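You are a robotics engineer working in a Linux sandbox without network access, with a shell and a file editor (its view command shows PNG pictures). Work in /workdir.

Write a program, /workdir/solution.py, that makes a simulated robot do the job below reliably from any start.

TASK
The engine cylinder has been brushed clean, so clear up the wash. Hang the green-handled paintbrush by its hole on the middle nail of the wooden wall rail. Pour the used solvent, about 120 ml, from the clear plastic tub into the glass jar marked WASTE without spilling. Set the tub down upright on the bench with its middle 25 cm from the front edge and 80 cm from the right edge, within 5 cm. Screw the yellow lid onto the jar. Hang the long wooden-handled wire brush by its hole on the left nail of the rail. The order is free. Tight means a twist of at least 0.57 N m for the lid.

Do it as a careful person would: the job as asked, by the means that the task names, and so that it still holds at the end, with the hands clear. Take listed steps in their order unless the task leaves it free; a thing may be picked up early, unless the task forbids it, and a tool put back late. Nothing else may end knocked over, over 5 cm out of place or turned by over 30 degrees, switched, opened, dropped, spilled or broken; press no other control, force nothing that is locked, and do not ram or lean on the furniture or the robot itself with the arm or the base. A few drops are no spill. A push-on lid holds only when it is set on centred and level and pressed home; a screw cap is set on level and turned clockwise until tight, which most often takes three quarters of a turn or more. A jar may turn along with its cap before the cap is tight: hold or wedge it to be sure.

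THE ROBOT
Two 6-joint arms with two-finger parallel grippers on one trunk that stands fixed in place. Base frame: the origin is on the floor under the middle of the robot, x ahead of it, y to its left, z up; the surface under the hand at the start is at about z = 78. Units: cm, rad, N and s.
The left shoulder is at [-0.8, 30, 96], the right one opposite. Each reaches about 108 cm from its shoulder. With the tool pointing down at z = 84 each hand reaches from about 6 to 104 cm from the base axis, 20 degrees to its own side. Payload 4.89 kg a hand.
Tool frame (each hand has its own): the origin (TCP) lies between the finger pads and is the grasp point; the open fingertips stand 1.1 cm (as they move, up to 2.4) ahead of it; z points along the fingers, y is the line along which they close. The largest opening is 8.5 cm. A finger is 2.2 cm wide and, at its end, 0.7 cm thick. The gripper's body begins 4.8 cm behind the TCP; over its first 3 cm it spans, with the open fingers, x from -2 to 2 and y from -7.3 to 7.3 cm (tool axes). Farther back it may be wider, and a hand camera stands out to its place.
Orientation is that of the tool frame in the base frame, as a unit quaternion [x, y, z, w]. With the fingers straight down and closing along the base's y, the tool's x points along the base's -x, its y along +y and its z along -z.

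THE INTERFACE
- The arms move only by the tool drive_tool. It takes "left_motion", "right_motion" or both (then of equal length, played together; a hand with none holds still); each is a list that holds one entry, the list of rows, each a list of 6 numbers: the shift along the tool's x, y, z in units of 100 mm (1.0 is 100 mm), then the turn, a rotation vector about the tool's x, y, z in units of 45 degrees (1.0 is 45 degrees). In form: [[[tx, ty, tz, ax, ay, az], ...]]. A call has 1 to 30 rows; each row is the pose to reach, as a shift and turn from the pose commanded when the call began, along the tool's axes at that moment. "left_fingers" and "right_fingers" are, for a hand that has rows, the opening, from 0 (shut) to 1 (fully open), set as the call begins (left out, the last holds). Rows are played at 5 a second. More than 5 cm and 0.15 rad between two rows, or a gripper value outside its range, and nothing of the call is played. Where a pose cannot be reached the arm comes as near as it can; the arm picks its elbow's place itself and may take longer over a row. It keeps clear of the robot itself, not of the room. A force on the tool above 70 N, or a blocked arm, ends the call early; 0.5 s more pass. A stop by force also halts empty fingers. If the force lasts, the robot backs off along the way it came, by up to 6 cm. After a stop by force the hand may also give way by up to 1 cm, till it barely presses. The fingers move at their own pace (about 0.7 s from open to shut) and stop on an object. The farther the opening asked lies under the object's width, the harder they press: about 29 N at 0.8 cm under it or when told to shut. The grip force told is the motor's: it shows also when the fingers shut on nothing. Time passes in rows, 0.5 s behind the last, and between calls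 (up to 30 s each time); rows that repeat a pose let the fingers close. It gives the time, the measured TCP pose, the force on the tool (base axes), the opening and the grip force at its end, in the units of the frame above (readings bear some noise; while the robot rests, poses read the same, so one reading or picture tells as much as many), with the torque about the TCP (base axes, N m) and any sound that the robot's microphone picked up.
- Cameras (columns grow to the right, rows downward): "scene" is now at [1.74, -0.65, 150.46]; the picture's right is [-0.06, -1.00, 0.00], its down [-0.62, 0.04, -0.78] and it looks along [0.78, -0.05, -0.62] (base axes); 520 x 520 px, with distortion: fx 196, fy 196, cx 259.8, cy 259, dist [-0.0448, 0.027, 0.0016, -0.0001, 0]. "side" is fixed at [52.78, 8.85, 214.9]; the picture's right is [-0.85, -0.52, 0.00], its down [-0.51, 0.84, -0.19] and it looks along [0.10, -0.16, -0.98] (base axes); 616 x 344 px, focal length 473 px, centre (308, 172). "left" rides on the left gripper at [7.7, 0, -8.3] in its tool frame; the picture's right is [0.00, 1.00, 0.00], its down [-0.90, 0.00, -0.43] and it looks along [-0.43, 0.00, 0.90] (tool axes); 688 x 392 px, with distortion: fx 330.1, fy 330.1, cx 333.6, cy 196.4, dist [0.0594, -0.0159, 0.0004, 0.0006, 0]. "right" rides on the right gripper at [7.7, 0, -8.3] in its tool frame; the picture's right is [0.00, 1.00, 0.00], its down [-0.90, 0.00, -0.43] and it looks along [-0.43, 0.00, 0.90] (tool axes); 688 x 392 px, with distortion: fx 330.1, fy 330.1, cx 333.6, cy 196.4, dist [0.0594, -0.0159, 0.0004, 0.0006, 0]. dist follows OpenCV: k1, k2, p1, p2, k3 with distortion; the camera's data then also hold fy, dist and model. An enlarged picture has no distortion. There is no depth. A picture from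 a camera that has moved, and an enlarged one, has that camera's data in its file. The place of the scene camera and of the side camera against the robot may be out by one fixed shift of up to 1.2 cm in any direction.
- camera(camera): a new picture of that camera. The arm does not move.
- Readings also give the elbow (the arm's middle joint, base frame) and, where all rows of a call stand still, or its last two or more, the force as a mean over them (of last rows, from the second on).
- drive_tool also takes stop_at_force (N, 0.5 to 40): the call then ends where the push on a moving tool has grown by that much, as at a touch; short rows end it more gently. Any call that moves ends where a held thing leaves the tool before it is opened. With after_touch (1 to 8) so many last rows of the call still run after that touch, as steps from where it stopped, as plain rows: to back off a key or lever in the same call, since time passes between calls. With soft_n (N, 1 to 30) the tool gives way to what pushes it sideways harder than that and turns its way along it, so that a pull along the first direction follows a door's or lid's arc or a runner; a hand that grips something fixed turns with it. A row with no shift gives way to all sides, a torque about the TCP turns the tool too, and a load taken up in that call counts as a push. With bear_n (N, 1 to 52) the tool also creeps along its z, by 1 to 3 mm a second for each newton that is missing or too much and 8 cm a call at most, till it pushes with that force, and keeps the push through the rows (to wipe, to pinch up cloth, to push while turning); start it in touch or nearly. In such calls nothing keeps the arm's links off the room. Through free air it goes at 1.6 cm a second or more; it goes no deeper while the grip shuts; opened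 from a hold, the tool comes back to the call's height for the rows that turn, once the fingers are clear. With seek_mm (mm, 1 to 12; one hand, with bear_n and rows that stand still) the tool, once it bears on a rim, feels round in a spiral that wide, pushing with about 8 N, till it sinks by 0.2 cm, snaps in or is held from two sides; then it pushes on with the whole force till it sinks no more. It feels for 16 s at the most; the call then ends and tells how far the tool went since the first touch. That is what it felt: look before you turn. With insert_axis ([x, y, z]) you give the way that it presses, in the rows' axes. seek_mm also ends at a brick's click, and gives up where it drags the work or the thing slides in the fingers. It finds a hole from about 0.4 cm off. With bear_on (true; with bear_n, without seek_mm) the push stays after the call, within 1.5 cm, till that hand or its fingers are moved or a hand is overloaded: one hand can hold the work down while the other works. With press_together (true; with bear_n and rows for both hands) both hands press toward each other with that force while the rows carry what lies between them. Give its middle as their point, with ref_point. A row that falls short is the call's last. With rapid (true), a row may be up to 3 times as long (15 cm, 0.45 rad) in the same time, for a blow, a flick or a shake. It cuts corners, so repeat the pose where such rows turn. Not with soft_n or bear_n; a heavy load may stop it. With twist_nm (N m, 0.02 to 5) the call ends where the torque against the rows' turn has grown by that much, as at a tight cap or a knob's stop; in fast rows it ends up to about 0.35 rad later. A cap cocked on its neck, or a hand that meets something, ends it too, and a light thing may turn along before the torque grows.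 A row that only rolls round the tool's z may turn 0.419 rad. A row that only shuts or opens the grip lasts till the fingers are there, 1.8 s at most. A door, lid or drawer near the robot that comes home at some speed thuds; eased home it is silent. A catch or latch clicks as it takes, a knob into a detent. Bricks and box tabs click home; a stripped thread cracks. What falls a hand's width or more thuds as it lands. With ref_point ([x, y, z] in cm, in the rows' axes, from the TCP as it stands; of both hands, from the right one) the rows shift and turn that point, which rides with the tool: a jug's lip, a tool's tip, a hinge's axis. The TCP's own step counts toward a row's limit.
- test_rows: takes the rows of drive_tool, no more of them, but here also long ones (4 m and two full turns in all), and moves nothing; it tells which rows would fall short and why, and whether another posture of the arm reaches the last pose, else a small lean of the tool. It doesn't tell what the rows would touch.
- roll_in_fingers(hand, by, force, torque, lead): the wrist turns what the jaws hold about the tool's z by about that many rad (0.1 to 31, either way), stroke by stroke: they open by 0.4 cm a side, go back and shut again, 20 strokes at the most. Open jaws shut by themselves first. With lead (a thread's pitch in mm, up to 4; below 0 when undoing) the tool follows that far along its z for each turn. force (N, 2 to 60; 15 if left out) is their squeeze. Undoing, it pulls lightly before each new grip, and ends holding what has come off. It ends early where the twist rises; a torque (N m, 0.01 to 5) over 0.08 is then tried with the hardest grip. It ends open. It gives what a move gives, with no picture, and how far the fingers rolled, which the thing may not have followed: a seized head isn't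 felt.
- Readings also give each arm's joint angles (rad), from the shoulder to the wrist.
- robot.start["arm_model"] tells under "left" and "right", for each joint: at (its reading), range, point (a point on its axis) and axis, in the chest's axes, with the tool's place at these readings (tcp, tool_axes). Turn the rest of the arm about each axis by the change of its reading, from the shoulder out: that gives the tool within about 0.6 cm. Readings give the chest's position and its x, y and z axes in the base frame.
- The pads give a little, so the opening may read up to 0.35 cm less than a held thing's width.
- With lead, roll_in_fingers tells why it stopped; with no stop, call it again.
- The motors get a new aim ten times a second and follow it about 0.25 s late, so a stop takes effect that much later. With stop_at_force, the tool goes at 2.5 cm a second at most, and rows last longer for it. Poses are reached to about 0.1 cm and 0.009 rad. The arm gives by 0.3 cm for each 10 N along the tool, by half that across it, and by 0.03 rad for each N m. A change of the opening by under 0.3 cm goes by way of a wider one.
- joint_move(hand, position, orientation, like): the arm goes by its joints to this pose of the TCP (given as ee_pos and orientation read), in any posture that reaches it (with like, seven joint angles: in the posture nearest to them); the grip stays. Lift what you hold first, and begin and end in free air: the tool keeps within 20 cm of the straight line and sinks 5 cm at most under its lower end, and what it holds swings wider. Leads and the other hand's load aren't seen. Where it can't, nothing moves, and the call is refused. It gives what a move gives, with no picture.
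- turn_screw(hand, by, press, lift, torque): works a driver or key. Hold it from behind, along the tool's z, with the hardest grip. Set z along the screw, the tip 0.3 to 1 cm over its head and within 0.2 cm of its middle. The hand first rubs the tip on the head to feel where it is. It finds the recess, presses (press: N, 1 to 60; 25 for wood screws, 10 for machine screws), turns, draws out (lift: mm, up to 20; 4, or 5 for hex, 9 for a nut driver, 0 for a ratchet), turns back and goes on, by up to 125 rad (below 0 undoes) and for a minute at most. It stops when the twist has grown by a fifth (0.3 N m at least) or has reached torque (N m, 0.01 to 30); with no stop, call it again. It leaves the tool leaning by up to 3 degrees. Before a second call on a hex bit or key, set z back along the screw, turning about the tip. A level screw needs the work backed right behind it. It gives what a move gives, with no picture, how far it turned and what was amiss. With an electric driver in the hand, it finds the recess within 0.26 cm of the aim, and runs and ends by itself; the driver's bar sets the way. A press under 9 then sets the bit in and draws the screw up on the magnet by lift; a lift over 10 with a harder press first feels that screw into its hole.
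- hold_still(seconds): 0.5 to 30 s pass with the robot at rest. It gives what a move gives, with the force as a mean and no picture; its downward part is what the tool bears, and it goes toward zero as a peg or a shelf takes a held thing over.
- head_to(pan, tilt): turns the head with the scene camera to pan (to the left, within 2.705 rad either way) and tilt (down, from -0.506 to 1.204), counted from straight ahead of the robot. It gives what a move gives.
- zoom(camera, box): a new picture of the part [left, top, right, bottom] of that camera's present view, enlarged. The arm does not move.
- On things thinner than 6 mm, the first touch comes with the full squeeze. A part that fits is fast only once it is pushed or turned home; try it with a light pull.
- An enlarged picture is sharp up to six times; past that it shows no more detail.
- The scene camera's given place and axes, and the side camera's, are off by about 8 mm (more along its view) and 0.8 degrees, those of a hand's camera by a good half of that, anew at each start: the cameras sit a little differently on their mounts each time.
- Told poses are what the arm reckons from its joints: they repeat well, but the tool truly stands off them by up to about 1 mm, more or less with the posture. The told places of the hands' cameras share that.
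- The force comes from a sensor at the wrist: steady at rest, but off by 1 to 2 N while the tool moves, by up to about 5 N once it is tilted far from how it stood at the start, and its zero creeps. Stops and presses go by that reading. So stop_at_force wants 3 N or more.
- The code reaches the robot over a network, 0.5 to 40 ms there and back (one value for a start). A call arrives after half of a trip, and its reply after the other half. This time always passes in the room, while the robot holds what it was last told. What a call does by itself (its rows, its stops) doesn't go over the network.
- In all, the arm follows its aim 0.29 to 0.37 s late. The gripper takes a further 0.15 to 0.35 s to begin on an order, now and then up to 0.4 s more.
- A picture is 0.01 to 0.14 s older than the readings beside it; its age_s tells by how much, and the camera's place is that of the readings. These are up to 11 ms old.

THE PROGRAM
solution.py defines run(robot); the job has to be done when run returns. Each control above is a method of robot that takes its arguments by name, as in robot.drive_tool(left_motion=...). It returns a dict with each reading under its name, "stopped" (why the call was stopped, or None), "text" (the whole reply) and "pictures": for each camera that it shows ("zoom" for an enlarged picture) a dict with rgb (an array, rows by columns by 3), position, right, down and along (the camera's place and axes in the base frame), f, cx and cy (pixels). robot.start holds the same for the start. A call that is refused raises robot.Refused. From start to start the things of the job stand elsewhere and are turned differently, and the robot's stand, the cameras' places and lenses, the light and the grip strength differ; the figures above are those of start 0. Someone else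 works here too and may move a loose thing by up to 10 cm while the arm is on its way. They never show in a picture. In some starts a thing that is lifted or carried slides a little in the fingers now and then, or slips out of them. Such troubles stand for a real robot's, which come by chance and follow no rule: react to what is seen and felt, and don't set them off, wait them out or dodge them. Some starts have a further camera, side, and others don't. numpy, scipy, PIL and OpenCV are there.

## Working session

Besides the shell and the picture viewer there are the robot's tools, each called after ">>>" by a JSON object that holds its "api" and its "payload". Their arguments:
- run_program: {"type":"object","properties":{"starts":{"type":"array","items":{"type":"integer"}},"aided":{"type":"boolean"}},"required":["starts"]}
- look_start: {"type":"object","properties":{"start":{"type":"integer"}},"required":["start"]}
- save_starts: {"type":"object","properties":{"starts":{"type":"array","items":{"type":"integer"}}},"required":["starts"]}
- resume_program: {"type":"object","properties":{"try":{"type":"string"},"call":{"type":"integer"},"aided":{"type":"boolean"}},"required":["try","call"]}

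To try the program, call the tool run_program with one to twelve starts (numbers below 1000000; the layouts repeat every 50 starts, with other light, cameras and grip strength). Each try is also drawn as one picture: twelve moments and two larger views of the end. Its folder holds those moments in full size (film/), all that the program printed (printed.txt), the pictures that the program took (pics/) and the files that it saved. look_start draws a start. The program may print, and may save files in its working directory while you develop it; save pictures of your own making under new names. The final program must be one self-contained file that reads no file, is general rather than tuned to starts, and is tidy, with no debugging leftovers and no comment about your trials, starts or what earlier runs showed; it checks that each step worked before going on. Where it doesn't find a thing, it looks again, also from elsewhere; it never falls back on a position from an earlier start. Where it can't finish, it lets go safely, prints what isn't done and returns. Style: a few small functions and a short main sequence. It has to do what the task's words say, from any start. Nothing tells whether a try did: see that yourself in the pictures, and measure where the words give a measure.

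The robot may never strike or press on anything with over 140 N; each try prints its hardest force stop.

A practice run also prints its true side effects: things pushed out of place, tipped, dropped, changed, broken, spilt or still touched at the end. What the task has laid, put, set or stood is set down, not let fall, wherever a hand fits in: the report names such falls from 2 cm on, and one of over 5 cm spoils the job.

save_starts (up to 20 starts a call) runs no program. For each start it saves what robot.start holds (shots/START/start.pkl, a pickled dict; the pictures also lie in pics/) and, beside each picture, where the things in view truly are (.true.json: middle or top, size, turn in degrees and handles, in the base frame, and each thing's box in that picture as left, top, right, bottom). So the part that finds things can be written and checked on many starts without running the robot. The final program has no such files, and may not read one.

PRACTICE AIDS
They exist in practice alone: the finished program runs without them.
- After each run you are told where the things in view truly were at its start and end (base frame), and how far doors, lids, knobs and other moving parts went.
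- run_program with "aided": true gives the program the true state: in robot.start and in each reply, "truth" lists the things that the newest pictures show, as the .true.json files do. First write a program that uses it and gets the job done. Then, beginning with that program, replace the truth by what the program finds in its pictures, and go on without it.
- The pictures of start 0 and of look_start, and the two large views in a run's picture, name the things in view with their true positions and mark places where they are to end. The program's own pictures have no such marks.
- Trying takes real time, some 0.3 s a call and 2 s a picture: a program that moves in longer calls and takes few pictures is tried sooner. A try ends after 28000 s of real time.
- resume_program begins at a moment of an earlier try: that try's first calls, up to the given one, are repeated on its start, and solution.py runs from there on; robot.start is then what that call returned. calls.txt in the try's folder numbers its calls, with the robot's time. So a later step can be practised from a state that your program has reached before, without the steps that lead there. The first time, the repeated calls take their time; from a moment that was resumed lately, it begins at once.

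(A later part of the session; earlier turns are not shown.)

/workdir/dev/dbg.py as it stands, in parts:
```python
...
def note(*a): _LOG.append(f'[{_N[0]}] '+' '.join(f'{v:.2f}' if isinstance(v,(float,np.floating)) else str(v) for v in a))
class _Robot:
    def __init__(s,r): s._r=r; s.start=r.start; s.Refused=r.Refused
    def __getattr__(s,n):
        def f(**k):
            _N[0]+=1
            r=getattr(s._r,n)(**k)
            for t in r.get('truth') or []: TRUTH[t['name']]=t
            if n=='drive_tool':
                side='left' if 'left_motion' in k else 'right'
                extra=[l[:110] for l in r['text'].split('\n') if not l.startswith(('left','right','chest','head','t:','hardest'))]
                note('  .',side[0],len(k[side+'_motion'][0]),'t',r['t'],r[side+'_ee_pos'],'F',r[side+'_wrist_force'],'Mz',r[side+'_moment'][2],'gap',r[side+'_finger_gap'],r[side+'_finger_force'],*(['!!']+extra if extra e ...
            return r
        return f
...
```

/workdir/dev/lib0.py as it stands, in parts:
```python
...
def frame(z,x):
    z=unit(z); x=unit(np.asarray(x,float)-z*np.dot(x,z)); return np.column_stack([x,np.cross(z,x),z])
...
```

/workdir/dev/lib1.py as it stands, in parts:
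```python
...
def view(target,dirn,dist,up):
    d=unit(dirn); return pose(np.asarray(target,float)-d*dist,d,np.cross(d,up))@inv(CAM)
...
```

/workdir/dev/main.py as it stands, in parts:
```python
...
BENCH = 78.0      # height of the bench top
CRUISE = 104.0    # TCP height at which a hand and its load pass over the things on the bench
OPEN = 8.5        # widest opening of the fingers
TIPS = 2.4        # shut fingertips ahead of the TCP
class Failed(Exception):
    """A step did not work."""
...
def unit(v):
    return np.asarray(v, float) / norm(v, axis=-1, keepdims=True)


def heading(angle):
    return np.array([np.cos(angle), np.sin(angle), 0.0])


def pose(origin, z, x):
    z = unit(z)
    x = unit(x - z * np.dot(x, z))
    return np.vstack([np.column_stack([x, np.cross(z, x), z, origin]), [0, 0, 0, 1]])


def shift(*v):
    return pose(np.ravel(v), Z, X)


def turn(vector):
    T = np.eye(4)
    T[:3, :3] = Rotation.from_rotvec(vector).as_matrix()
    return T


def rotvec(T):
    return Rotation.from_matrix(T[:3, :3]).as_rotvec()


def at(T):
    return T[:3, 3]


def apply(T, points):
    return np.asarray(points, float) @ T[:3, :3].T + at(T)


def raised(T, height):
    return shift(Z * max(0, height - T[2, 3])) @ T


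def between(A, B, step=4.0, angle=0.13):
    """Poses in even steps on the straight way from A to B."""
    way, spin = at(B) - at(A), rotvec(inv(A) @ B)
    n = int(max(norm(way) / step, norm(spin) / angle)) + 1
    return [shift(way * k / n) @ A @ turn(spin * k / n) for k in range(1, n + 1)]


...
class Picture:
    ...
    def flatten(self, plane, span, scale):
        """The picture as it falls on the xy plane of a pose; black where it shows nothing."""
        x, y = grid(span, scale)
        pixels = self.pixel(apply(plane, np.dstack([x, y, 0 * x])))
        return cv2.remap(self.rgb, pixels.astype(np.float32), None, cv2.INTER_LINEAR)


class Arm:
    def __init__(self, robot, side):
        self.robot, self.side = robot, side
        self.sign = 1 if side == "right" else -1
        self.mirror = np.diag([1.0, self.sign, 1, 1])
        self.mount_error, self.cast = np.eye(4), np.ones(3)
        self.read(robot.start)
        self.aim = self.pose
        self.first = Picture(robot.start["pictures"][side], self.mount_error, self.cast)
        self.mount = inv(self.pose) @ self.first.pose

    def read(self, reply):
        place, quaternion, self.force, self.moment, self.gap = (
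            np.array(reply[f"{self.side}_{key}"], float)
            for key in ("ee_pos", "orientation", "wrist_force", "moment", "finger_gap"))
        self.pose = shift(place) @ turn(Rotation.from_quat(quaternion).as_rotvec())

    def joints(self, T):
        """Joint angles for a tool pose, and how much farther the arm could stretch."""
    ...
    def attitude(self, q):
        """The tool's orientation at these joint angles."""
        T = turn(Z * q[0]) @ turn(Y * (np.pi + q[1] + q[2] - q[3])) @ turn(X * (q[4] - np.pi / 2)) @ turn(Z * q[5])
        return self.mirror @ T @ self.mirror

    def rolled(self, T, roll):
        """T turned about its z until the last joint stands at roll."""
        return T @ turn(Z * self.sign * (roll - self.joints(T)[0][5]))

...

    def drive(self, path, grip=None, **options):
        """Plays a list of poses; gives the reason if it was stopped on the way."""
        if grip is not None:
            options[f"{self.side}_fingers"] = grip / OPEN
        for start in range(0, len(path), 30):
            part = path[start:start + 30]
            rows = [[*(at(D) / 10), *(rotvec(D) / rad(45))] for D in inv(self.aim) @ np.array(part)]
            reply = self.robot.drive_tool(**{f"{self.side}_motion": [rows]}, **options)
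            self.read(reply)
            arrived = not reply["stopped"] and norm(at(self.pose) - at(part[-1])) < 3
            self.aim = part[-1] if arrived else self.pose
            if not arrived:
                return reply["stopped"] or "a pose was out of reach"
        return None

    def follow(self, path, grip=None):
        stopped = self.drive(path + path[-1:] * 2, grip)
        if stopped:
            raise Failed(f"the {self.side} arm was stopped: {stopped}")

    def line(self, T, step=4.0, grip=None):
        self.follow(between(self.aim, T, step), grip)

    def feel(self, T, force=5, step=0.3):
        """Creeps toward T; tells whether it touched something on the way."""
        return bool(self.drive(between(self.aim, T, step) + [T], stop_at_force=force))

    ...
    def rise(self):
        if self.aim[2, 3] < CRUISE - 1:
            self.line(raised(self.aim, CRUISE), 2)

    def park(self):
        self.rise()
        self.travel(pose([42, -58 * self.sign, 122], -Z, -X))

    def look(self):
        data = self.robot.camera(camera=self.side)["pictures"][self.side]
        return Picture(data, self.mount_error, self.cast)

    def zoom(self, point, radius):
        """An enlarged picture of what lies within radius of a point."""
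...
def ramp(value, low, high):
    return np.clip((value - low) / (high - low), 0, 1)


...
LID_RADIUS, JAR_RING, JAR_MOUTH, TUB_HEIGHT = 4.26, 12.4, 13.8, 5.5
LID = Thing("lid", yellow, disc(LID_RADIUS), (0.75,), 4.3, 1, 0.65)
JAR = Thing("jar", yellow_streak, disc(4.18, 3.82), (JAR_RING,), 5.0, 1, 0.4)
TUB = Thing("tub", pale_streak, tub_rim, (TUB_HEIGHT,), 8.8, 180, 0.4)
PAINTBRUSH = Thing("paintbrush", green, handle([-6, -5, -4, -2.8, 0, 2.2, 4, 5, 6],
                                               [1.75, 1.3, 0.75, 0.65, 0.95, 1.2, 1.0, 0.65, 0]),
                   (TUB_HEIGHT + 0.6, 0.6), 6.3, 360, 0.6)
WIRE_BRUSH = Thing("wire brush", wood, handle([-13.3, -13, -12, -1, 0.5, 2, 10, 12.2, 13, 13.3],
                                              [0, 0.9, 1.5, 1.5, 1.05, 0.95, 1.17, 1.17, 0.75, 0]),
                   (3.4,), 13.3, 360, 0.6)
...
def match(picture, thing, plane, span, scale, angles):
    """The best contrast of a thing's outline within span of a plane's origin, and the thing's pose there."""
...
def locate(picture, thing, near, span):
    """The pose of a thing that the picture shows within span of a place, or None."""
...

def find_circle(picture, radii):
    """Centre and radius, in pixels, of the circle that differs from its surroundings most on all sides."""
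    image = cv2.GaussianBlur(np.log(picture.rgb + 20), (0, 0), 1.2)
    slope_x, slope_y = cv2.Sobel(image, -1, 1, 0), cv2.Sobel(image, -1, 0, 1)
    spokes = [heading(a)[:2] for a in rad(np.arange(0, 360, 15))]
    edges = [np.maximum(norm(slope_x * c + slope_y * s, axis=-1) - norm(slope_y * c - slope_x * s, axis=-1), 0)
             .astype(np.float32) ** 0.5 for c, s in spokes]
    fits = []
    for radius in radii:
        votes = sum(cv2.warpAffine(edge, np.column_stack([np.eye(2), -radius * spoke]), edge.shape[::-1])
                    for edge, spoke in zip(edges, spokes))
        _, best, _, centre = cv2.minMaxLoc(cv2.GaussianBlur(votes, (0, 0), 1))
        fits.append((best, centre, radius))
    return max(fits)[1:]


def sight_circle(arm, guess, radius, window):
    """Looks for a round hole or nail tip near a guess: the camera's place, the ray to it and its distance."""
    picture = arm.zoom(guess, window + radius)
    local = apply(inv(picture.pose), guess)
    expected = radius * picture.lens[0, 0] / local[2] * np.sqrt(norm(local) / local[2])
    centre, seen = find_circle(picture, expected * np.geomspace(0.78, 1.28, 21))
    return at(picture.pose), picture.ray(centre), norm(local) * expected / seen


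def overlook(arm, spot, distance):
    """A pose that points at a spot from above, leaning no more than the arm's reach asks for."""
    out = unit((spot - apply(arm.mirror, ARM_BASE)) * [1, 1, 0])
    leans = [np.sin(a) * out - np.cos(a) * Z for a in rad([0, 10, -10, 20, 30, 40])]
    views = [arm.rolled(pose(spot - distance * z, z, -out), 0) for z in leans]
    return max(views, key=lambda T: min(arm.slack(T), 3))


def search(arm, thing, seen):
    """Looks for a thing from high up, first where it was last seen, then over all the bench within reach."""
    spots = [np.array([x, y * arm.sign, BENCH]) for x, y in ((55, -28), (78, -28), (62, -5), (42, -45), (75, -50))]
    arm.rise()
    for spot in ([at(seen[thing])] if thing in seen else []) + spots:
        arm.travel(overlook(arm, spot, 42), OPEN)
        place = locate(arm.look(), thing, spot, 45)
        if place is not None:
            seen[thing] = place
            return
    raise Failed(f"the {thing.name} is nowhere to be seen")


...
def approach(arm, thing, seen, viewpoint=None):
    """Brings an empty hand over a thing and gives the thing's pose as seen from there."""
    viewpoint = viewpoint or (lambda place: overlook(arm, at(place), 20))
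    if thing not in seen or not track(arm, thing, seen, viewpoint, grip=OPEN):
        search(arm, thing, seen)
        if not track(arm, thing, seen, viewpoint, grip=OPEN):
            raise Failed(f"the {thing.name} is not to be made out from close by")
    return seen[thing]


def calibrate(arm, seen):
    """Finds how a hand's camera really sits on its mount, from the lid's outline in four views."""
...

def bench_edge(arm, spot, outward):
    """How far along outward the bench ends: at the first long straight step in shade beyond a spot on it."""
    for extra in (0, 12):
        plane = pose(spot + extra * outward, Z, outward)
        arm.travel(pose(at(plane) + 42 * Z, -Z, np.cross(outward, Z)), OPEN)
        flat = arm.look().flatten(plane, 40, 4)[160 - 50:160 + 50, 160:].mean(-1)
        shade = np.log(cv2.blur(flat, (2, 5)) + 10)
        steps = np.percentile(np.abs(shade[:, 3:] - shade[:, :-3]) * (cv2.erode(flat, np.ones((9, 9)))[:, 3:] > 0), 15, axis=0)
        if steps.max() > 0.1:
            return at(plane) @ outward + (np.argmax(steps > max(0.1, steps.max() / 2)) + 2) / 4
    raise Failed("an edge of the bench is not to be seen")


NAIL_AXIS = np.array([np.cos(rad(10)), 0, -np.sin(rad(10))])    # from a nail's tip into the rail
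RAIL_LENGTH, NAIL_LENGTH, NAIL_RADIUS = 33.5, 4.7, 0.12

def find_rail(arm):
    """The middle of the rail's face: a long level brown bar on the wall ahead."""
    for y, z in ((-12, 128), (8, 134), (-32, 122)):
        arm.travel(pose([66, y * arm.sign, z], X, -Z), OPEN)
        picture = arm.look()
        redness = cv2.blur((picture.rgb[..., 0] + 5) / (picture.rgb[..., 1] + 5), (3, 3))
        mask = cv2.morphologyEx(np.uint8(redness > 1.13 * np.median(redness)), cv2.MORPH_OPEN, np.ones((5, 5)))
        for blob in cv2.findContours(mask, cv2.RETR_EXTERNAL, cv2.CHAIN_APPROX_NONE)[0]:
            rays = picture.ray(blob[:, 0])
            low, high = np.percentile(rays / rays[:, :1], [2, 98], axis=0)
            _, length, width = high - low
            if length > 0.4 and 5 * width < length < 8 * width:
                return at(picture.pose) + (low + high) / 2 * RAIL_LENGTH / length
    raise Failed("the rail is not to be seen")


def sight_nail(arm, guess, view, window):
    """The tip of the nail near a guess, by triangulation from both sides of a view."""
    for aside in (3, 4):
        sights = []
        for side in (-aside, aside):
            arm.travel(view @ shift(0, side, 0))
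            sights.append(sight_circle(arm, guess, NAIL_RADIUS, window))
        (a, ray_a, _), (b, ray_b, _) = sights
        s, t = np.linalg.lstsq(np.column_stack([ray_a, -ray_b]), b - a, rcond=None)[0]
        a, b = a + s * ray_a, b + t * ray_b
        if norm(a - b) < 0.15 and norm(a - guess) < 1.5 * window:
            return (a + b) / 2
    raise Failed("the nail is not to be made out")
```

```bash
cd /workdir/dev; cat > ed.py <<'EOF'
import re
class Ed:
    def __init__(s,f='main.py'): s.f=f; s.s=open(f).read()
    def __enter__(s): return s
    def __exit__(s,t,*a):
        if t is None: compile(s.s,s.f,'exec'); open(s.f,'w').write(s.s)
    def r(s,a,b):
        assert s.s.count(a)==1,(s.s.count(a),a); s.s=s.s.replace(a,b)
    def fn(s,name,text):
        m=re.search(r'^( *)def '+name+r'\(.*\n(?:(?:\1 +.*)?\n)*',s.s+'\n',re.M); assert m,name
        body=m.group(0); tail=body[len(body.rstrip('\n')):]
        s.s=(s.s[:m.start()]+(text.strip('\n')+tail if text.strip() else '')+s.s[m.end():]).rstrip('\n')+'\n'
EOF
python - <<'EOF'
from ed import Ed
with Ed() as e:
    e.fn('drive','''
    def drive(self, path, grip=None, **options):
        """Plays a list of poses; gives the reason if it was stopped on the way."""
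        if grip is not None:
            options[f"{self.side}_fingers"] = grip / OPEN
        for start in range(0, len(path), 30):
            part = path[start:start + 30]
            rows = [[*(at(D) / 10), *(rotvec(D) / rad(45))] for D in inv(self.aim) @ np.array(part)]
            reply = self.robot.drive_tool(**{f"{self.side}_motion": [rows]}, **options)
            self.read(reply)
            self.aim = part[-1]
            if reply["stopped"] or norm(at(self.pose) - at(self.aim)) > 3:
                self.aim = self.pose if norm(rows[-1][3:]) > 0.01 else placed(self.aim, at(self.pose))
                return reply["stopped"] or "a pose was out of reach"
        return None
''')
    e.fn('follow','''
    def follow(self, path, grip=None):
        """Plays a list of poses through free air and comes to rest."""
        stopped = self.drive(path + path[-1:] * 2, grip)
        if stopped:
            raise Failed(f"the {self.side} arm did not get through ({stopped})")
        if norm(at(self.pose) - at(self.aim)) > 0.15:
            self.aim = placed(self.aim, at(self.pose))
''')
    e.fn('travel','''
    def travel(self, T, grip=None):
        """Goes straight and smoothly to T, turning the way that the wrist allows; a level load stays level."""
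        start, a, b = self.aim, self.joints(self.aim)[0], self.joints(T)[0]
        way, spin, swing = at(T) - at(start), rotvec(T @ inv(start)), self.sign * ((b - a)[0] - (b - a)[5])
        yaw = spin[2] + 2 * np.pi * round((swing - spin[2]) / (2 * np.pi))
        n = int(max(np.abs(b - a).max() / 0.09, norm(way) / 2.5)) + 2
        path = [start]
        for k in (1 - np.cos(np.linspace(0, np.pi, n + 1)[1:])) / 2:
            facing = turn(Z * yaw * k) @ start if norm(spin[:2]) < 0.1 else self.attitude(a + (b - a) * k)
            path += between(path[-1], placed(facing, at(start) + way * k), 4.9, 0.148)
        self.follow(path[1:] + between(path[-1], T), grip)

    def hop(self, T, grip=None):
        """Goes to T over the top of the things on the bench."""
        if len(between(self.aim, T, 2, 0.2)) > 1:
            self.rise()
            self.travel(raised(T, CRUISE), grip)
        self.line(T, 2, grip)
''')
    e.r('''def raised(T, height):''','''def placed(T, origin):
    return shift(origin - at(T)) @ T


def raised(T, height):''')
    e.r('''        self.aim = self.pose
        self.first''','''        self.aim = self.pose
        self.taken_at = None    # where the hand picked up what it holds
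        self.first''')
    e.r("4.3, 1, 0.65)","4.3, 1, 0.35)"); e.r("5.0, 1, 0.4)","5.0, 1, 0.28)"); e.r("180, 0.4)","180, 0.36)"); e.r("6.3, 360, 0.6)","6.3, 360, 0.5)")
    e.fn('find_circle','')
    e.fn('sight_circle','''
def sight_circle(picture, guess, radius, window):
    """The middle of the round hole or nail tip near a guess; its distance is judged by its size."""
    eye, scale = at(picture.pose), 80
    plane = pose(guess, guess - eye, picture.pose[:3, 0])
    image = cv2.GaussianBlur(np.log(picture.flatten(plane, window + radius, scale) + 20), (0, 0), 1.5)
    slope_x, slope_y = cv2.Sobel(image, -1, 1, 0), cv2.Sobel(image, -1, 0, 1)
    spokes = np.float32([heading(a)[:2] for a in rad(np.arange(0, 360, 15))])
    edges = [np.clip(norm(slope_x * c + slope_y * s, axis=-1) - norm(slope_y * c - slope_x * s, axis=-1), 0, 1) ** 0.5
             for c, s in spokes]
    fits = []
    for size in np.geomspace(0.72, 1.38, 27):
        votes = sum(cv2.warpAffine(edge, np.column_stack([np.eye(2), -size * radius * scale * spoke]), edge.shape)
                    for edge, spoke in zip(edges, spokes))
        _, best, _, spot = cv2.minMaxLoc(cv2.GaussianBlur(votes, (0, 0), 1))
        fits.append((best / len(spokes), spot, size))
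    best, spot, size = max(fits)
    DEBUG(best, size)
    return eye + (apply(plane, [*(np.array(spot) - len(image) // 2) / scale, 0]) - eye) / size
''')
    e.fn('search','''
def search(arm, thing, seen):
    """Looks for a thing from high up, first where it was last seen, then over all the bench within reach."""
    spots = [np.array([x, y * arm.sign, BENCH]) for x, y in ((42, -30), (66, -28), (35, -12), (55, 0), (40, -55))]
    for spot in ([at(seen[thing])] if thing in seen else []) + spots:
        arm.hop(overlook(arm, spot, 42), OPEN)
        place = locate(arm.look(), thing, spot, 45)
        if place is not None:
            seen[thing] = place
            return
    raise Failed(f"the {thing.name} is nowhere to be seen")
''')
    e.fn('track','''
def track(arm, thing, seen, viewpoint, grip=None):
    """Goes to viewpoint(the thing's pose) until the thing is seen just where expected; tells whether it is."""
    for _ in range(5):
        arm.hop(viewpoint(seen[thing]), grip)
        place = locate(arm.look(), thing, at(seen[thing]), 13)
        if place is None:
            return False
        moved, seen[thing] = norm(at(place) - at(seen[thing])), place
        if moved < 0.9:
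            return True
    return False
''')
    e.s=e.s.replace("viewpoint, grip=OPEN)","viewpoint, OPEN)")
    e.fn('bench_edge','''
def bench_edge(arm, spot, outward, along):
    """How far along outward the bench ends: at the first long straight change of colour beyond a spot on it."""
    for extra in (0, 8, -8):
        arm.hop(pose(spot + (8 + extra) * outward - 20 * along + 42 * Z, -Z, -along), OPEN)
        strip = arm.look().flatten(pose(spot, Z, outward), 60, 4)[140:340, 240:]
        shown = cv2.erode(strip.min(-1), np.ones((11, 11)))[:, 3:] > 0
        shade = np.log(cv2.blur(strip, (1, 9)) + 10)
        share = ((norm(shade[:, 3:] - shade[:, :-3], axis=-1) > 0.17) & shown).mean(0)
        if share.max() > 0.65:
            return spot @ outward + (np.argmax(share > 0.65) + 2.5) / 4
    raise Failed("an edge of the bench is not to be seen")
''')
    e.r("= 33.5, 4.7","= 31.5, 4.7")
    e.r("arm.travel(pose([66, y","arm.hop(pose([66, y")
    e.fn('sight_nail','''
def sight_nail(arm, guess, view, window):
    """The tip of the nail near a guess, by triangulation from both sides of a view."""
    for aside in (3, 4):
        eyes, rays = [], []
        for side in (-aside, aside):
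            arm.travel(view @ shift(0, side, 0))
            picture = arm.zoom(guess, window + 0.3)
            eyes.append(at(picture.pose))
            rays.append(unit(sight_circle(picture, guess, NAIL_RADIUS, window) - eyes[-1]))
        far = np.linalg.lstsq(np.column_stack([rays[0], -rays[1]]), eyes[1] - eyes[0], rcond=None)[0]
        a, b = eyes + far[:, None] * rays
        if norm(a - b) < 0.15 and norm(a - guess) < 1.5 * window:
            return (a + b) / 2
    raise Failed("the nail is not to be made out")
''')
    e.s+='''

# ---------------------------------------------------------------- picking up and putting down

def take(arm, grip, opening, thinnest, thickest):
    """Grips what lies at a pose under the hand and lifts it."""
    arm.line(shift(7 * Z) @ grip, 2, opening)
    if arm.feel(grip, 6, 0.45) and arm.pose[2, 3] > grip[2, 3] + 0.3:
        raise Failed("the fingers met something on their way down")
    arm.grip(0)
    arm.taken_at = grip
    if not thinnest < arm.gap < thickest:
        raise Failed("the grip missed")
    arm.line(shift(3 * Z) @ grip, 0.5)
    arm.rise()
    if arm.gap < thinnest:
        raise Failed("the thing slipped out of the fingers")


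def release(arm, opening):
    arm.grip(opening)
    arm.taken_at = None
    arm.drive(between(arm.aim, shift(4 * Z) @ arm.aim, 0.5))
    arm.rise()


def put(arm, grip):
    """Lowers what the hand holds toward a pose of the hand until it rests, and lets go."""
    if norm(at(arm.aim) - at(grip)) > 5:
        arm.hop(shift(9 * Z) @ grip)
        arm.feel(shift(2 * Z) @ grip, 5, 0.5)
    arm.feel(shift(-1.5 * Z) @ grip, 4, 0.15)
    release(arm, min(arm.gap + 2.5, OPEN))


def clearance(points, seen, things):
    """The least level distance from points to those of the things that have been seen."""
    gaps = [norm((points - at(seen[thing]))[..., :2], axis=-1).min() - thing.size for thing in things if thing in seen]
    return min(gaps, default=np.inf)


# ---------------------------------------------------------------- hanging a brush

# hole: its x on the brush; bore: its radius; sink: fingertips under the outline; nail: y from the rail's middle
Hanger = namedtuple("Hanger", "hole bore sink opening nail")
HANGERS = {PAINTBRUSH: Hanger(4.05, 0.27, 0.35, 3.0, 0), WIRE_BRUSH: Hanger(12.25, 0.42, 1.4, 4.5, 11)}
THREADED = 2.6    # how far a hole is pushed past the nail's tip


def brush_grip(brush):
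    """The hand's pose on a brush: leaning so that its camera looks straight through the hole."""
    hanger = HANGERS[brush]
    return pose([hanger.hole - 6.5, 0, -hanger.sink], np.tan(rad(7)) * X - Z, X) @ shift(-TIPS * Z)


def hole_frame(arm, hole):
    """A hole at a point in the tool frame, with z along the camera's line of sight."""
    return pose(hole, hole - at(arm.mount @ arm.mount_error), X)


def expected_hole(arm, brush):
    return hole_frame(arm, apply(inv(brush_grip(brush)), HANGERS[brush].hole * X))


def sight_hole(arm, brush, hole):
    """Where the hole of the held brush is now, in the tool frame."""
    guess = at(arm.pose @ hole)
    found = sight_circle(arm.zoom(guess, 2), guess, HANGERS[brush].bore, 1.5)
    return hole_frame(arm, apply(inv(arm.pose), found))


def nail_frame(arm, tip, hole):
    """The most upright pose of a hole on a nail's tip that the arm can push home, and the slack that this leaves."""
    frames = [shift(tip) @ turn(Z * arm.sign * yaw) @ pose(0 * tip, NAIL_AXIS, Z) @ turn(-Z * arm.sign * roll)
              for roll, yaw in rad([(15, 0), (22, 0), (30, 0), (35, 3), (40, 6), (45, 8)])]
    slacks = [min(arm.slack(frame @ shift(THREADED * Z) @ inv(hole)), 1.2) for frame in frames]
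    return frames[np.argmax(slacks)], max(slacks)


def grip_on(arm, brush, place):
    grip = place @ brush_grip(brush)
    return arm.rolled(grip, np.clip(arm.joints(grip)[0][5], -3, 3))


def take_brush(arm, brush, seen):
    place = approach(arm, brush, seen, lambda place: shift(14 * Z) @ grip_on(arm, brush, place))
    take(arm, grip_on(arm, brush, place), HANGERS[brush].opening, 0.8, 2.8)


def pass_brush(giver, taker, brush, seen):
    """Lays a brush on a free part of the bench, where the other arm reaches it."""
    places = [shift(seen["tub's place"] + [x, y, brush.heights[-1]]) for x in (5, 0) for y in (0, 8, -8, 15, -15)]
    others = {LID, JAR, TUB, PAINTBRUSH, WIRE_BRUSH} - {brush}
    place = max(places, key=lambda P: min(clearance(apply(P, [-8 * X, 4 * X]), seen, others) - 6, 3))
    place = place @ turn(Z * np.pi)
    take_brush(giver, brush, seen)
    put(giver, grip_on(giver, brush, place))
    seen[brush] = place
    giver.park()


def thread(arm, brush, tip):
    """Slips the hole of the held brush over a nail."""
    def before(distance):
        return nail @ shift(-distance * Z) @ inv(hole)

    hole = expected_hole(arm, brush)
    nail, _ = nail_frame(arm, tip, hole)
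    arm.travel(placed(arm.aim, [62, tip[1] - 15 * arm.sign, CRUISE + 14]))
    arm.travel(before(24))
    arm.travel(shift(6 * Z) @ before(10))
    hole = sight_hole(arm, brush, hole)
    nail, _ = nail_frame(arm, tip, hole)
    nail = placed(nail, sight_nail(arm, tip, before(5), 1.2))
    arm.line(before(2), 1)
    hole = sight_hole(arm, brush, hole)
    for _ in range(4):
        miss = at(inv(nail) @ arm.pose @ hole) * [1, 1, 0]
        if norm(miss) < 0.05:
            break
        arm.drive([shift(-nail[:3, :3] @ miss) @ arm.aim] * 4)
    to_go = THREADED - at(inv(nail) @ arm.pose @ hole)[2]
    arm.feel(shift(nail[:3, 2] * (to_go - THREADED)) @ arm.aim, 4, 0.2)
    arm.feel(shift(NAIL_AXIS * THREADED) @ arm.aim, 4, 0.2)
    offset = at(arm.pose @ sight_hole(arm, brush, hole)) - at(nail)
    DEBUG(offset, at(hole))
    if offset @ NAIL_AXIS < THREADED - 1.2 or norm(np.cross(offset, NAIL_AXIS)) > HANGERS[brush].bore + 0.1:
        arm.drive(between(arm.aim, before(3), 0.4))
        raise Failed("the nail did not go through the hole")


def hangs(picture, brush, tip):
    """Whether a picture shows the brush's handle coming down from a nail."""
    plane = pose(tip + THREADED * NAIL_AXIS - 6 * Z, X, Y)
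    return brush.colour(picture.flatten(plane, 2, 4)).max(1).mean() > 0.6


def hang(arms, seen, brush):
    rail = seen["rail"]
    guess = rail + HANGERS[brush].nail * Y - NAIL_LENGTH * NAIL_AXIS
    scout = arms[int(guess[1] > 0)]
    tip = sight_nail(scout, guess, pose(guess, NAIL_AXIS, -Z) @ shift(-4, 0, -18), 3.5)
    scout.park()
    if brush not in seen:
        search(arms[brush is WIRE_BRUSH], brush, seen)
    picker = max(arms, key=lambda arm: arm.joints(grip_on(arm, brush, seen[brush]))[1])
    arm = picker
    if nail_frame(arm, tip, expected_hole(arm, brush))[1] < 0.6:
        arm = arms[picker is arms[0]]
        if arm.slack(shift(14 * Z) @ grip_on(arm, brush, seen[brush])) < 0.6:
            pass_brush(picker, arm, brush, seen)
    take_brush(arm, brush, seen)
    thread(arm, brush, tip)
    for opening in (3.5, 5, 6.5, OPEN):
        arm.grip(opening)
    arm.taken_at = None
    arm.drive(between(arm.aim, shift(-3 * X) @ arm.aim, 0.3))
    arm.line(shift(-15 * X) @ arm.aim, 1)
    if not hangs(arm.look(), brush, tip):
        raise Failed("it is not seen hanging on the nail")
    del seen[brush]
    arm.park()


# ---------------------------------------------------------------- emptying the tub

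TUB_CORNERS = np.array([[x, y, z] for x in (-7.8, 0, 7.8) for y in (-5.4, 5.4) for z in (0, -TUB_HEIGHT)])
FULL_TILT = 90


def tub_grip(side):
    """The hand's pose on the tub's sloping end wall, with the camera on one side."""
    return pose([-7.2, 0, -0.1], np.tan(rad(8)) * X - Z, side * Y)


def pouring(jar, side, bearing, tilt):
    """The hand's pose with the tub tipped by tilt degrees over its far corner, close above the jar's mouth."""
    lift = JAR_MOUTH - JAR_RING + max(TUB_HEIGHT * np.cos(rad(tilt)), 1) + 1.2
    lip = shift(at(jar)) @ turn(Z * bearing) @ shift(-0.8, 0, lift) @ turn(Y * rad(tilt))
    return lip @ inv(shift(6.7, 4.4 * side, 0) @ turn(Z * side * rad(45))) @ tub_grip(side)


def best_pour(arm, jar, side):
    """The slack and bearing of the way of pouring that leaves the arm and the tub the most room."""
    def slack(bearing):
        load = apply(inv(tub_grip(side)), TUB_CORNERS)
        return min(arm.slack(pouring(jar, side, bearing, tilt), load) for tilt in range(0, FULL_TILT + 1, 10))

    return max((slack(bearing), bearing) for bearing in rad(np.arange(0, 360, 10)))


def take_tub(arm, seen, side):
    def grip(place):
        ends = [place @ turn(Z * angle) @ tub_grip(side) for angle in (0, np.pi)]
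        return max(ends, key=lambda T: min(arm.slack(T), 1) * 20 - T[0, 3])

    approach(arm, TUB, seen)
    take(arm, grip(approach(arm, TUB, seen, lambda place: shift(12 * Z) @ grip(place))), 3.2, 0.12, 1.2)


def pour(arm, seen, side):
    def ready(jar):
        return shift(4 * Z) @ pouring(jar, side, best_pour(arm, jar, side)[1], 0)

    if not track(arm, JAR, seen, lambda jar: shift(14 * Z) @ ready(jar)) or not track(arm, JAR, seen, ready):
        raise Failed("the jar is no longer where it was")
    slack, bearing = best_pour(arm, seen[JAR], side)
    if slack < 0:
        raise Failed("there is no room to pour")
    path = [pouring(seen[JAR], side, bearing, tilt) for tilt in range(FULL_TILT + 1)]
    arm.travel(shift(4 * Z) @ path[0])
    arm.line(path[0], 1)
    stopped = arm.drive(path[:24:3] + path[24:] + path[-1:] * 15)
    reached = np.argmin([norm(rotvec(inv(arm.aim) @ T)) for T in path])
    arm.follow(between(arm.aim, path[reached]) + path[reached:0:-4] + path[:1])
    if stopped:
        raise Failed(f"the pour was cut short ({stopped})")


def stand_tub(arm, seen, side):
    """Sets the held tub on its place, turned so that it and the hand keep clear of the other things."""
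    def room(place):
        grip = place @ tub_grip(side)
        outline = np.vstack([apply(place, TUB_CORNERS), apply(grip, [10 * X, 6 * Y, -6 * Y])])
        return min(clearance(outline, seen, (JAR, LID, WIRE_BRUSH)), arm.slack(grip), 4)

    middle = seen["tub's place"] + TUB_HEIGHT * Z
    seen[TUB] = max((shift(middle) @ turn(Z * yaw) for yaw in rad(np.arange(0, 360, 30))), key=room)
    put(arm, seen[TUB] @ tub_grip(side))


def empty_tub(arms, seen):
    arm = arms[0]
    jar = approach(arm, JAR, seen)
    side = max((1, -1), key=lambda side: best_pour(arm, jar, side))
    take_tub(arm, seen, side)
    pour(arm, seen, side)
    stand_tub(arm, seen, side)
    tub = approach(arm, TUB, seen)
    if norm((at(tub) - seen["tub's place"])[:2]) > 3:
        raise Failed("the tub stands off its place")
    r, g, b = np.median(arm.look().flatten(shift(-5 * Z) @ tub, 2.5, 4), axis=(0, 1))
    DEBUG(r, g, b)
    if b < 0.8 * min(r, g):
        raise Failed("there is solvent left in the tub")


# ---------------------------------------------------------------- closing the jar

# The lid is as wide as the open hand, so it is gripped off its middle and turned by pressing on its top.
LID_GRIP = pose([2.1, 0, 0.65], -Z, X)
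LID_ON_JAR = 1.3    # middle of a lid that lies loose on the neck, over the jar's ring
TIGHT, FIRM = 0.57, 0.78


def lid_grip(arm, lid, seen):
    """A pose of the hand on the lid that keeps clear of the jar and the tub."""
    def room(T):
        outline = apply(T, [[x, y, 0] for x in (-2, 2) for y in (-7.3, 0, 7.3)] + [[10, -3, 0], [10, 3, 0]])
        return min(clearance(outline, seen, (JAR, TUB)), arm.slack(T), 5)

    upright = arm.rolled(pose(at(lid), -Z, X), 0) @ turn(X * np.pi)
    return max((upright @ turn(Z * a) @ LID_GRIP for a in sorted(rad(np.arange(-160, 161, 20)), key=abs)), key=room)


def set_lid(arm, seen):
    """Picks the lid up and lays it on the jar's neck."""
    def over(jar):
        upright = arm.rolled(pose(at(jar) + LID_ON_JAR * Z, -Z, X), 0) @ turn(X * np.pi)
        return upright @ LID_GRIP

    lid = approach(arm, LID, seen, lambda lid: shift(16 * Z) @ lid_grip(arm, lid, seen))
    take(arm, lid_grip(arm, lid, seen), OPEN, 7.0, 8.45)
    if not track(arm, JAR, seen, lambda jar: over(jar) @ shift(-5, 0, -11)):
        raise Failed("the jar is no longer where it was")
    arm.line(shift(3 * Z) @ over(seen[JAR]), 1.5)
    underside = shift(-0.7 * Z) @ arm.pose @ inv(LID_GRIP)
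    _, lid = match(arm.look(), LID, underside, 2, 16, [0])
    DEBUG(_, at(inv(underside) @ lid), at(lid))
    arm.line(shift((at(seen[JAR]) - at(underside)) * [1, 1, 0]) @ arm.aim)
    if not arm.feel(shift(-4 * Z) @ arm.aim, 6, 0.15):
        raise Failed("the lid did not meet the jar")
    release(arm, OPEN)


def lid_is_on(arm, seen):
    """Whether the lid lies squarely on the jar's neck."""
    jar = at(seen[JAR])
    arm.hop(overlook(arm, jar, 14) @ shift(-5 * X), OPEN)
    lid = locate(arm.look(), LID._replace(heights=(JAR_RING + LID_ON_JAR + 0.5,)), jar, 5)
    return lid is not None and norm((at(lid) - jar)[:2]) < 0.7


def press(arm, force, rest):
    """Nudges the hand toward bearing down with force and not pushing sideways."""
    push = arm.force - rest
    return shift(np.clip((push - force * Z) * [0.008, 0.008, 0.022], -0.5, 0.5)) @ arm.aim


def tighten(arm, jar):
    """Turns the lid with two fingertips; their push also keeps the jar from turning. Gives the greatest twist."""
    start = arm.rolled(pose(jar + (LID_ON_JAR + 4.2) * Z, -Z, X), -2.9 * arm.sign)
    greatest, stiff_turn = 0, 0
    for _ in range(3):
        arm.hop(start, 4.2)
        rest, no_twist = arm.force, arm.moment[2]
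        if not arm.feel(shift(-2.5 * Z) @ start, 6, 0.15):
            raise Failed("the fingers did not meet the lid")
        turned = 0
        while turned < 5.5 and greatest < FIRM and stiff_turn < 0.5:
            force = 58 if greatest > 0.2 else 38
            for _ in range(5):
                if abs(arm.force[2] - rest[2] - force) > 4:
                    arm.drive(between(arm.aim, press(arm, force, rest), 0.2))
            rows, step = (2, 0.025) if greatest > 0.2 else (6, 0.05)
            aim = press(arm, force, rest)
            arm.drive([aim @ turn(Z * step * (k + 1)) for k in range(rows)], twist_nm=0.2)
            turned += rows * step
            stiff_turn += rows * step * (greatest > 0.35)
            greatest = max(greatest, arm.moment[2] - no_twist)
        arm.drive(between(arm.aim, shift(4 * Z) @ arm.aim, 0.3))
        if turned < 5.5:
            break
    return greatest


def close_jar(arms, seen):
    arm = arms[0]
    if JAR not in seen or not lid_is_on(arm, seen):
        approach(arm, JAR, seen)
        set_lid(arm, seen)
        if not lid_is_on(arm, seen):
            raise Failed("the lid does not lie on the neck")
    twist = tighten(arm, at(seen[JAR]))
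    if twist < TIGHT + 0.05:
        raise Failed(f"the lid took only {twist:.2f} N m")


# ---------------------------------------------------------------- the job

def survey(arms, seen):
    """Calibrates the hand cameras, and finds the rail, the brushes, the jar and the tub's place."""
    right, left = arms
    for arm in arms:
        arm.park()
        grey = np.median(arm.look().rgb[:250] * arm.cast, axis=(0, 1))
        arm.cast = grey / grey.mean()
    calibrate(left, seen)
    front = -bench_edge(left, np.array([50, 12, BENCH]), -X, -Y)
    search(left, WIRE_BRUSH, seen)
    left.park()
    calibrate(right, seen)
    edge = -bench_edge(right, np.array([64, -45, BENCH]), -Y, X)
    seen["tub's place"] = np.array([front + 25, edge + 80, BENCH])
    search(right, JAR, seen)
    search(right, PAINTBRUSH, seen)
    seen["rail"] = find_rail(right)
    DEBUG(seen["rail"], seen["tub's place"])
    right.park()


def recover(arm):
    """Backs away from the wall, puts back what the hand still holds, and parks."""
    try:
        if arm.aim[0, 2] > 0.7:
            arm.line(shift(-15 * X) @ arm.aim, 1)
        if arm.taken_at is not None and arm.gap > 0.12:
            put(arm, arm.taken_at)
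        arm.taken_at = None
        arm.park()
    except (Failed, arm.robot.Refused) as trouble:
        print(f"Could not clear the {arm.side} hand: {trouble}")


def attempt(what, step, arms, *args):
    """Tries a step up to four times; tells whether it worked."""
    for _ in range(4):
        try:
            step(arms, *args)
            return True
        except (Failed, arms[0].robot.Refused) as trouble:
            print(f"Trouble with {what}: {trouble}")
            for arm in arms:
                recover(arm)
    return False


def run(robot):
    arms, seen = (Arm(robot, "right"), Arm(robot, "left")), {}
    ready = attempt("looking around", survey, arms, seen)
    paintbrush = ready and attempt("the paintbrush", hang, arms, seen, PAINTBRUSH)
    wire_brush = ready and attempt("the wire brush", hang, arms, seen, WIRE_BRUSH)
    tub = paintbrush and attempt("the tub", empty_tub, arms, seen)
    lid = tub and attempt("the lid", close_jar, arms, seen)
    recover(arms[0])
    results = {"hanging the paintbrush": paintbrush, "hanging the wire brush": wire_brush,
               "emptying the tub and setting it down": tub, "screwing the lid on": lid}
    undone = [what for what, done in results.items() if not done]
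    print("Not done: " + ", ".join(undone) if undone else "The wash is cleared up.")
'''
with Ed('dbg.py') as e:
    e.r("class _Robot:","""import sys as _sys
def DEBUG(*a): note('#',_sys._getframe(1).f_code.co_name,*a)
_print=print
def print(*a): note('PRINT',*a); _print(*[str(v)[:150] for v in a])
class _Robot:""")
EOF
cat main.py dbg.py > ../solution.py
python - <<'EOF'
import main, pickle, numpy as np, time
from main import *
class R: start=pickle.load(open('../shots/3/start.pkl','rb'))
A=Arm(R,'right'); L=Arm(R,'left')
t=time.time()
for x in (34,42,50,58,66,74):
    print(x,' | '.join(' '.join('%4.1f@%3d'%(s,np.degrees(b)) for s,b in [best_pour(A,shift(x,y,90.4),c) for c in (1,-1)]) for y in (-58,-48,-35,-20,-5,8)))
print((time.time()-t)/72)
for dx in (0,5):
  for dy in (-10,-5,0,5,10,15):
    o=[]
    for b,y in ((PAINTBRUSH,-2),(WIRE_BRUSH,9)):
        for a in (A,L):
            f,s=nail_frame(a,np.array([97.3+dx,y+dy,130.8]),expected_hole(a,b)); o.append('%5.1f/%2.0f'%(s,np.degrees(np.arcsin(abs(f[2,1])))))
    print(dx,dy,o)
EOF
```

```text
34  5.3@310  2.5@110 |  2.4@330  2.4@130 |  2.3@ 90  0.3@ 90 |  2.3@ 90  0.8@119 |  2.5@230  4.7@ 40 |  2.5@250  2.9@ 40
42  8.5@330  8.5@270 |  8.0@340  7.0@260 |  5.9@ 70  7.3@280 |  7.2@ 80  5.9@290 |  6.5@100  8.0@ 20 |  4.1@100  5.1@ 10
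50  7.9@330 10.2@280 |  9.0@340  9.6@290 |  8.5@  0  9.4@300 |  6.7@ 80  9.8@  0 |  5.8@100 10.5@350 |  4.9@110  9.3@340
58  6.2@ 40 11.7@290 |  6.3@ 50 11.7@300 |  6.4@ 59 11.4@320 |  6.0@ 80 11.6@330 |  5.1@ 90  9.7@330 |  3.6@110  6.7@330
66  5.4@ 40  9.7@280 |  5.7@ 50  9.8@290 |  5.5@ 59 10.4@310 |  5.2@ 80  9.2@310 |  2.9@100  7.2@320 |  1.6@180  4.0@320
74  4.6@ 50  7.7@270 |  4.1@ 59  8.4@280 |  4.3@ 70  8.2@290 |  3.1@ 80  7.1@300 |  1.9@170  4.0@310 | -1.3@160  1.4@310
0.15918776392936707
0 -10 ['  1.2/15', ' -0.5/44', '  1.2/15', '  1.2/15']
0 -5 ['  1.2/15', '  1.2/34', '  1.2/22', '  1.2/15']
0 0 ['  1.2/15', '  1.2/15', '  0.3/44', '  1.2/15']
0 5 ['  1.2/15', '  1.2/15', ' -2.3/44', '  1.2/15']
0 10 ['  1.2/39', '  1.2/15', ' -5.1/44', '  1.2/15']
0 15 [' -0.9/44', '  1.2/15', ' -8.1/44', '  1.2/15']
5 -10 ['  1.2/15', ' -4.6/44', '  0.3/44', ' -0.5/44']
5 -5 ['  1.2/15', ' -2.2/44', ' -1.7/44', '  1.2/34']
5 0 ['  1.2/34', '  0.0/44', ' -3.9/44', '  1.2/15']
5 5 [' -0.4/44', '  1.2/29', ' -6.4/44', '  1.2/15']
5 10 [' -2.6/44', '  1.2/15', ' -9.1/44', '  1.2/15']
5 15 [' -5.0/44', '  1.2/15', '-12.0/44', '  1.2/15']
```

>>> {"api": "run_program", "payload": {"starts": [0], "aided": true}}

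```text
start 0: the program ran to its end; ended at 102 s after 52 calls; force stops 0; side effects: none; picture: runs/019_start0/film.png
truly, at the start (base frame, cm): pale bristled brush middle [79.3, -27.4, 84.1], turned 54.0 degrees; middle nail top [99.5, -7.0, 130.4], turned -90.0 degrees; wash tub middle [84.7, -27.8, 80.7], turned -144.0 degrees; waste jar middle [56.9, -25.2, 84.9], turned 166.0 degrees; wash bench top [62.2, -5.0, 78.0], turned -90.0 degrees; wire brush middle [67.6, 16.3, 80.0], turned 94.0 degrees; left nail top [99.5, 4.0, 130.4], turned -90.0 degrees
truly, at the end (base frame, cm): pale bristled brush middle [79.3, -27.4, 84.1], turned 54.0 degrees; middle nail top [99.5, -7.0, 130.4], turned -90.0 degrees; wash tub middle [84.7, -27.8, 80.7], turned -144.0 degrees; waste jar middle [56.9, -25.2, 84.9], turned 166.0 degrees; wash bench top [62.2, -5.0, 78.0], turned -90.0 degrees; wire brush middle [67.6, 16.3, 80.0], turned 94.0 degrees; left nail top [99.5, 4.0, 130.4], turned -90.0 degrees; open tin of grease middle [96.0, 69.5, 79.5], turned -90.0 degrees; degreaser spray trigger middle [96.3, 48.4, 100.5], turned to -0.0 degrees (shut 0.0, open 20.0); degreaser spray middle [97.5, 45.0, 91.5], turned -70.0 degrees; drain tray middle [80.0, 48.5, 79.1], turned 0.0 degrees; gudgeon pin middle [64.0, 51.0, 80.5], turned -90.0 degrees; parts scale middle [58.5, 65.0, 78.9], turned -90.0 degrees; sooty piston middle [64.5, 45.0, 81.9], turned -50.0 degrees
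truly, parts that move: parts scale tare button slides from 0 (shut) to 2 (open) mm: -0 at the start, -0 to -0 on the way, -0 at the end; degreaser spray trigger turns from 0 (shut) to 20 (open) degrees: -0 at the start, -0 to -0 on the way, -0 at the end
Trouble with looking around: the left arm did not get through (a pose was out of reach)
Could not clear the left hand: the left arm did not get through (a pose was out of reach)
Trouble with looking around: the left arm did not get through (a pose was out of reach)
Could not clear the left hand: the left arm did not get through (a pose was out of reach)
Trouble with looking around: the left arm did not get through (a pose was out of reach)
Trouble with looking around: the left arm did not get through (a pose was out of reach)
Could not clear the left hand: the left arm did not get through (a pose was out of reach)
Not done: hanging the paintbrush, hanging the wire brush, emptying the tub and setting it down, screwing the lid on
```

```bash
cd /workdir/runs; d=$(ls -d *_start0 | tail -1); grep -v '  \. .*[0-9]$' $d/log.txt | sed 's/locate //; s/  */ /g' | cut -c1-190 | head -120
```

```text
[7] lid 45 c 0.02 NONE [78.5 76. 78.75] err 
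[10] lid 45 c 0.43 ok [97.25 71.31 78.75] err 
[13] lid 13 c 0.48 ok [97.12 70.06 78.75] err 
[15] lid 13 c 0.48 ok [97.19 70.12 78.75] err 
[16] PRINT Trouble with looking around: the left arm did not get through (a pose was out of reach)
[18] PRINT Could not clear the left hand: the left arm did not get through (a pose was out of reach)
[21] PRINT Trouble with looking around: the left arm did not get through (a pose was out of reach)
[23] PRINT Could not clear the left hand: the left arm did not get through (a pose was out of reach)
[31] lid 13 c 0.48 ok [97.19 70.12 78.75] err 
[39] PRINT Trouble with looking around: the left arm did not get through (a pose was out of reach)
[48] lid 13 c 0.48 ok [97.12 70.19 78.75] err 
[49] PRINT Trouble with looking around: the left arm did not get through (a pose was out of reach)
[51] PRINT Could not clear the left hand: the left arm did not get through (a pose was out of reach)
[52] PRINT Not done: hanging the paintbrush, hanging the wire brush, emptying the tub and setting it down, screwing the lid on
[52] cpu 0.81
```

```bash
cd /workdir/dev; sed -n '14,30p' ../runs/019_start0/log.txt | cut -c1-120; python - <<'EOF'
from ed import Ed
with Ed() as e:
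    e.fn('yellow','''
def yellow(rgb, scale):
    r, g, b = cv2.split(rgb)
    return ramp(np.minimum(r, g) - b, 45, 85)
''')
    e.s=e.s.replace("scale=None","scale")
    e.r('''        mask = cv2.morphologyEx(np.uint8(cv2.blur(yellow(picture.rgb), (3, 3)) > 0.5), cv2.MORPH_OPEN, np.ones((9, 9)))
        blobs = cv2.findContours(mask, cv2.RETR_EXTERNAL, cv2.CHAIN_APPROX_NONE)[0]
        if not blobs:''','''        r, g, b = cv2.split(cv2.GaussianBlur(picture.rgb, (0, 0), 1))
        found = blobs(np.minimum(r, g) - b > 0.3 * (np.maximum(r, g) + 10), 9)
        if not found:''')
    e.r("max(blobs, key","max(found, key")
    e.r('''        mask = cv2.morphologyEx(np.uint8(redness > 1.13 * np.median(redness)), cv2.MORPH_OPEN, np.ones((5, 5)))
        for blob in cv2.findContours(mask, cv2.RETR_EXTERNAL, cv2.CHAIN_APPROX_NONE)[0]:''','''        for blob in blobs(redness > 1.13 * np.median(redness), 5):''')
    e.r('''def match(picture''','''def blobs(mask, width):
    """Outlines of the parts of a mask that are at least width pixels wide."""
    mask = cv2.morphologyEx(np.uint8(mask), cv2.MORPH_OPEN, np.ones((width, width)))
    return cv2.findContours(mask, cv2.RETR_EXTERNAL, cv2.CHAIN_APPROX_NONE)[0]


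def match(picture''')
    e.r("4.3, 1, 0.35)","4.3, 1, 0.5)")
    e.fn('survey','''
def survey(arms, seen):
    """Calibrates the hand cameras, and finds the rail, the brushes, the jar and the tub's place."""
    right, left = arms
    for arm in (left, right):
        arm.park()
        grey = np.median(arm.look().rgb[:250] * arm.cast, axis=(0, 1))
        arm.cast = grey / grey.mean()
    calibrate(right, seen)
    edge = -bench_edge(right, np.array([64, -45, BENCH]), -Y, X)
    search(right, JAR, seen)
    search(right, PAINTBRUSH, seen)
    right.park()
    calibrate(left, seen)
    front = -bench_edge(left, np.array([50, 12, BENCH]), -X, -Y)
    seen["tub's place"] = np.array([front + 25, edge + 80, BENCH])
    search(left, WIRE_BRUSH, seen)
    seen["rail"] = find_rail(left)
    DEBUG(seen["rail"], seen["tub's place"])
    left.park()
''')
EOF
cat main.py dbg.py > ../solution.py
cat > lg.sh <<'EOF'
#!/bin/bash
# usage: lg.sh run
grep -v '  \. .*[0-9]$' /workdir/runs/${1/s/_start}/log.txt | sed 's/locate //; s/  */ /g' | cut -c1-${2:-190}
EOF
chmod +x lg.sh
```

```text
[16]   . l 15 t 31.90 [94.35, 69.23, 98.27] F [0.8, 0.7, -0.1] Mz -0.02 gap 8.52 0.10
[16] PRINT Trouble with looking around: the left arm did not get through (a pose was out of reach)
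[17]   . r 5 t 33.50 [41.99, -58.02, 122.0] F [0.4, 0.0, -0.4] Mz 0.01 gap 8.52 0.10
[18]   . l 5 t 34.30 [94.15, 69.14, 99.0] F [0.8, 0.0, -0.6] Mz 0.00 gap 8.52 0.10
[18] PRINT Could not clear the left hand: the left arm did not get through (a pose was out of reach)
[19]   . r 5 t 36.00 [41.99, -58.02, 122.0] F [-0.1, -0.5, -0.1] Mz 0.00 gap 8.52 0.00
[21]   . l 5 t 36.90 [94.04, 69.14, 99.83] F [0.2, 0.2, -0.2] Mz -0.02 gap 8.52 0.00
[21] PRINT Trouble with looking around: the left arm did not get through (a pose was out of reach)
[22]   . r 5 t 38.50 [41.99, -58.02, 122.0] F [0.3, 0.1, 0.1] Mz 0.01 gap 8.52 0.00
[23]   . l 5 t 39.30 [93.84, 69.17, 100.57] F [1.8, 0.5, -0.5] Mz -0.01 gap 8.52 0.20
[23] PRINT Could not clear the left hand: the left arm did not get through (a pose was out of reach)
[24]   . r 5 t 41.00 [41.99, -58.02, 122.0] F [0.0, -0.1, 0.2] Mz 0.01 gap 8.52 0.10
[26]   . l 4 t 41.80 [93.73, 69.07, 101.33] F [0.4, -0.1, -0.9] Mz -0.01 gap 8.52 0.00
[27]   . l 27 t 47.90 [41.76, 57.69, 121.38] F [0.7, -0.1, -1.1] Mz 0.00 gap 8.52 0.10
[29]   . l 26 t 53.80 [90.79, 68.34, 104.6] F [1.2, 0.7, 0.1] Mz -0.04 gap 8.52 0.00
[30]   . l 6 t 55.60 [90.76, 68.16, 97.59] F [1.6, 0.7, -0.3] Mz -0.01 gap 8.52 0.00
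[31] locate lid 13 c 0.48 ok [97.19 70.12 78.75] err 
```

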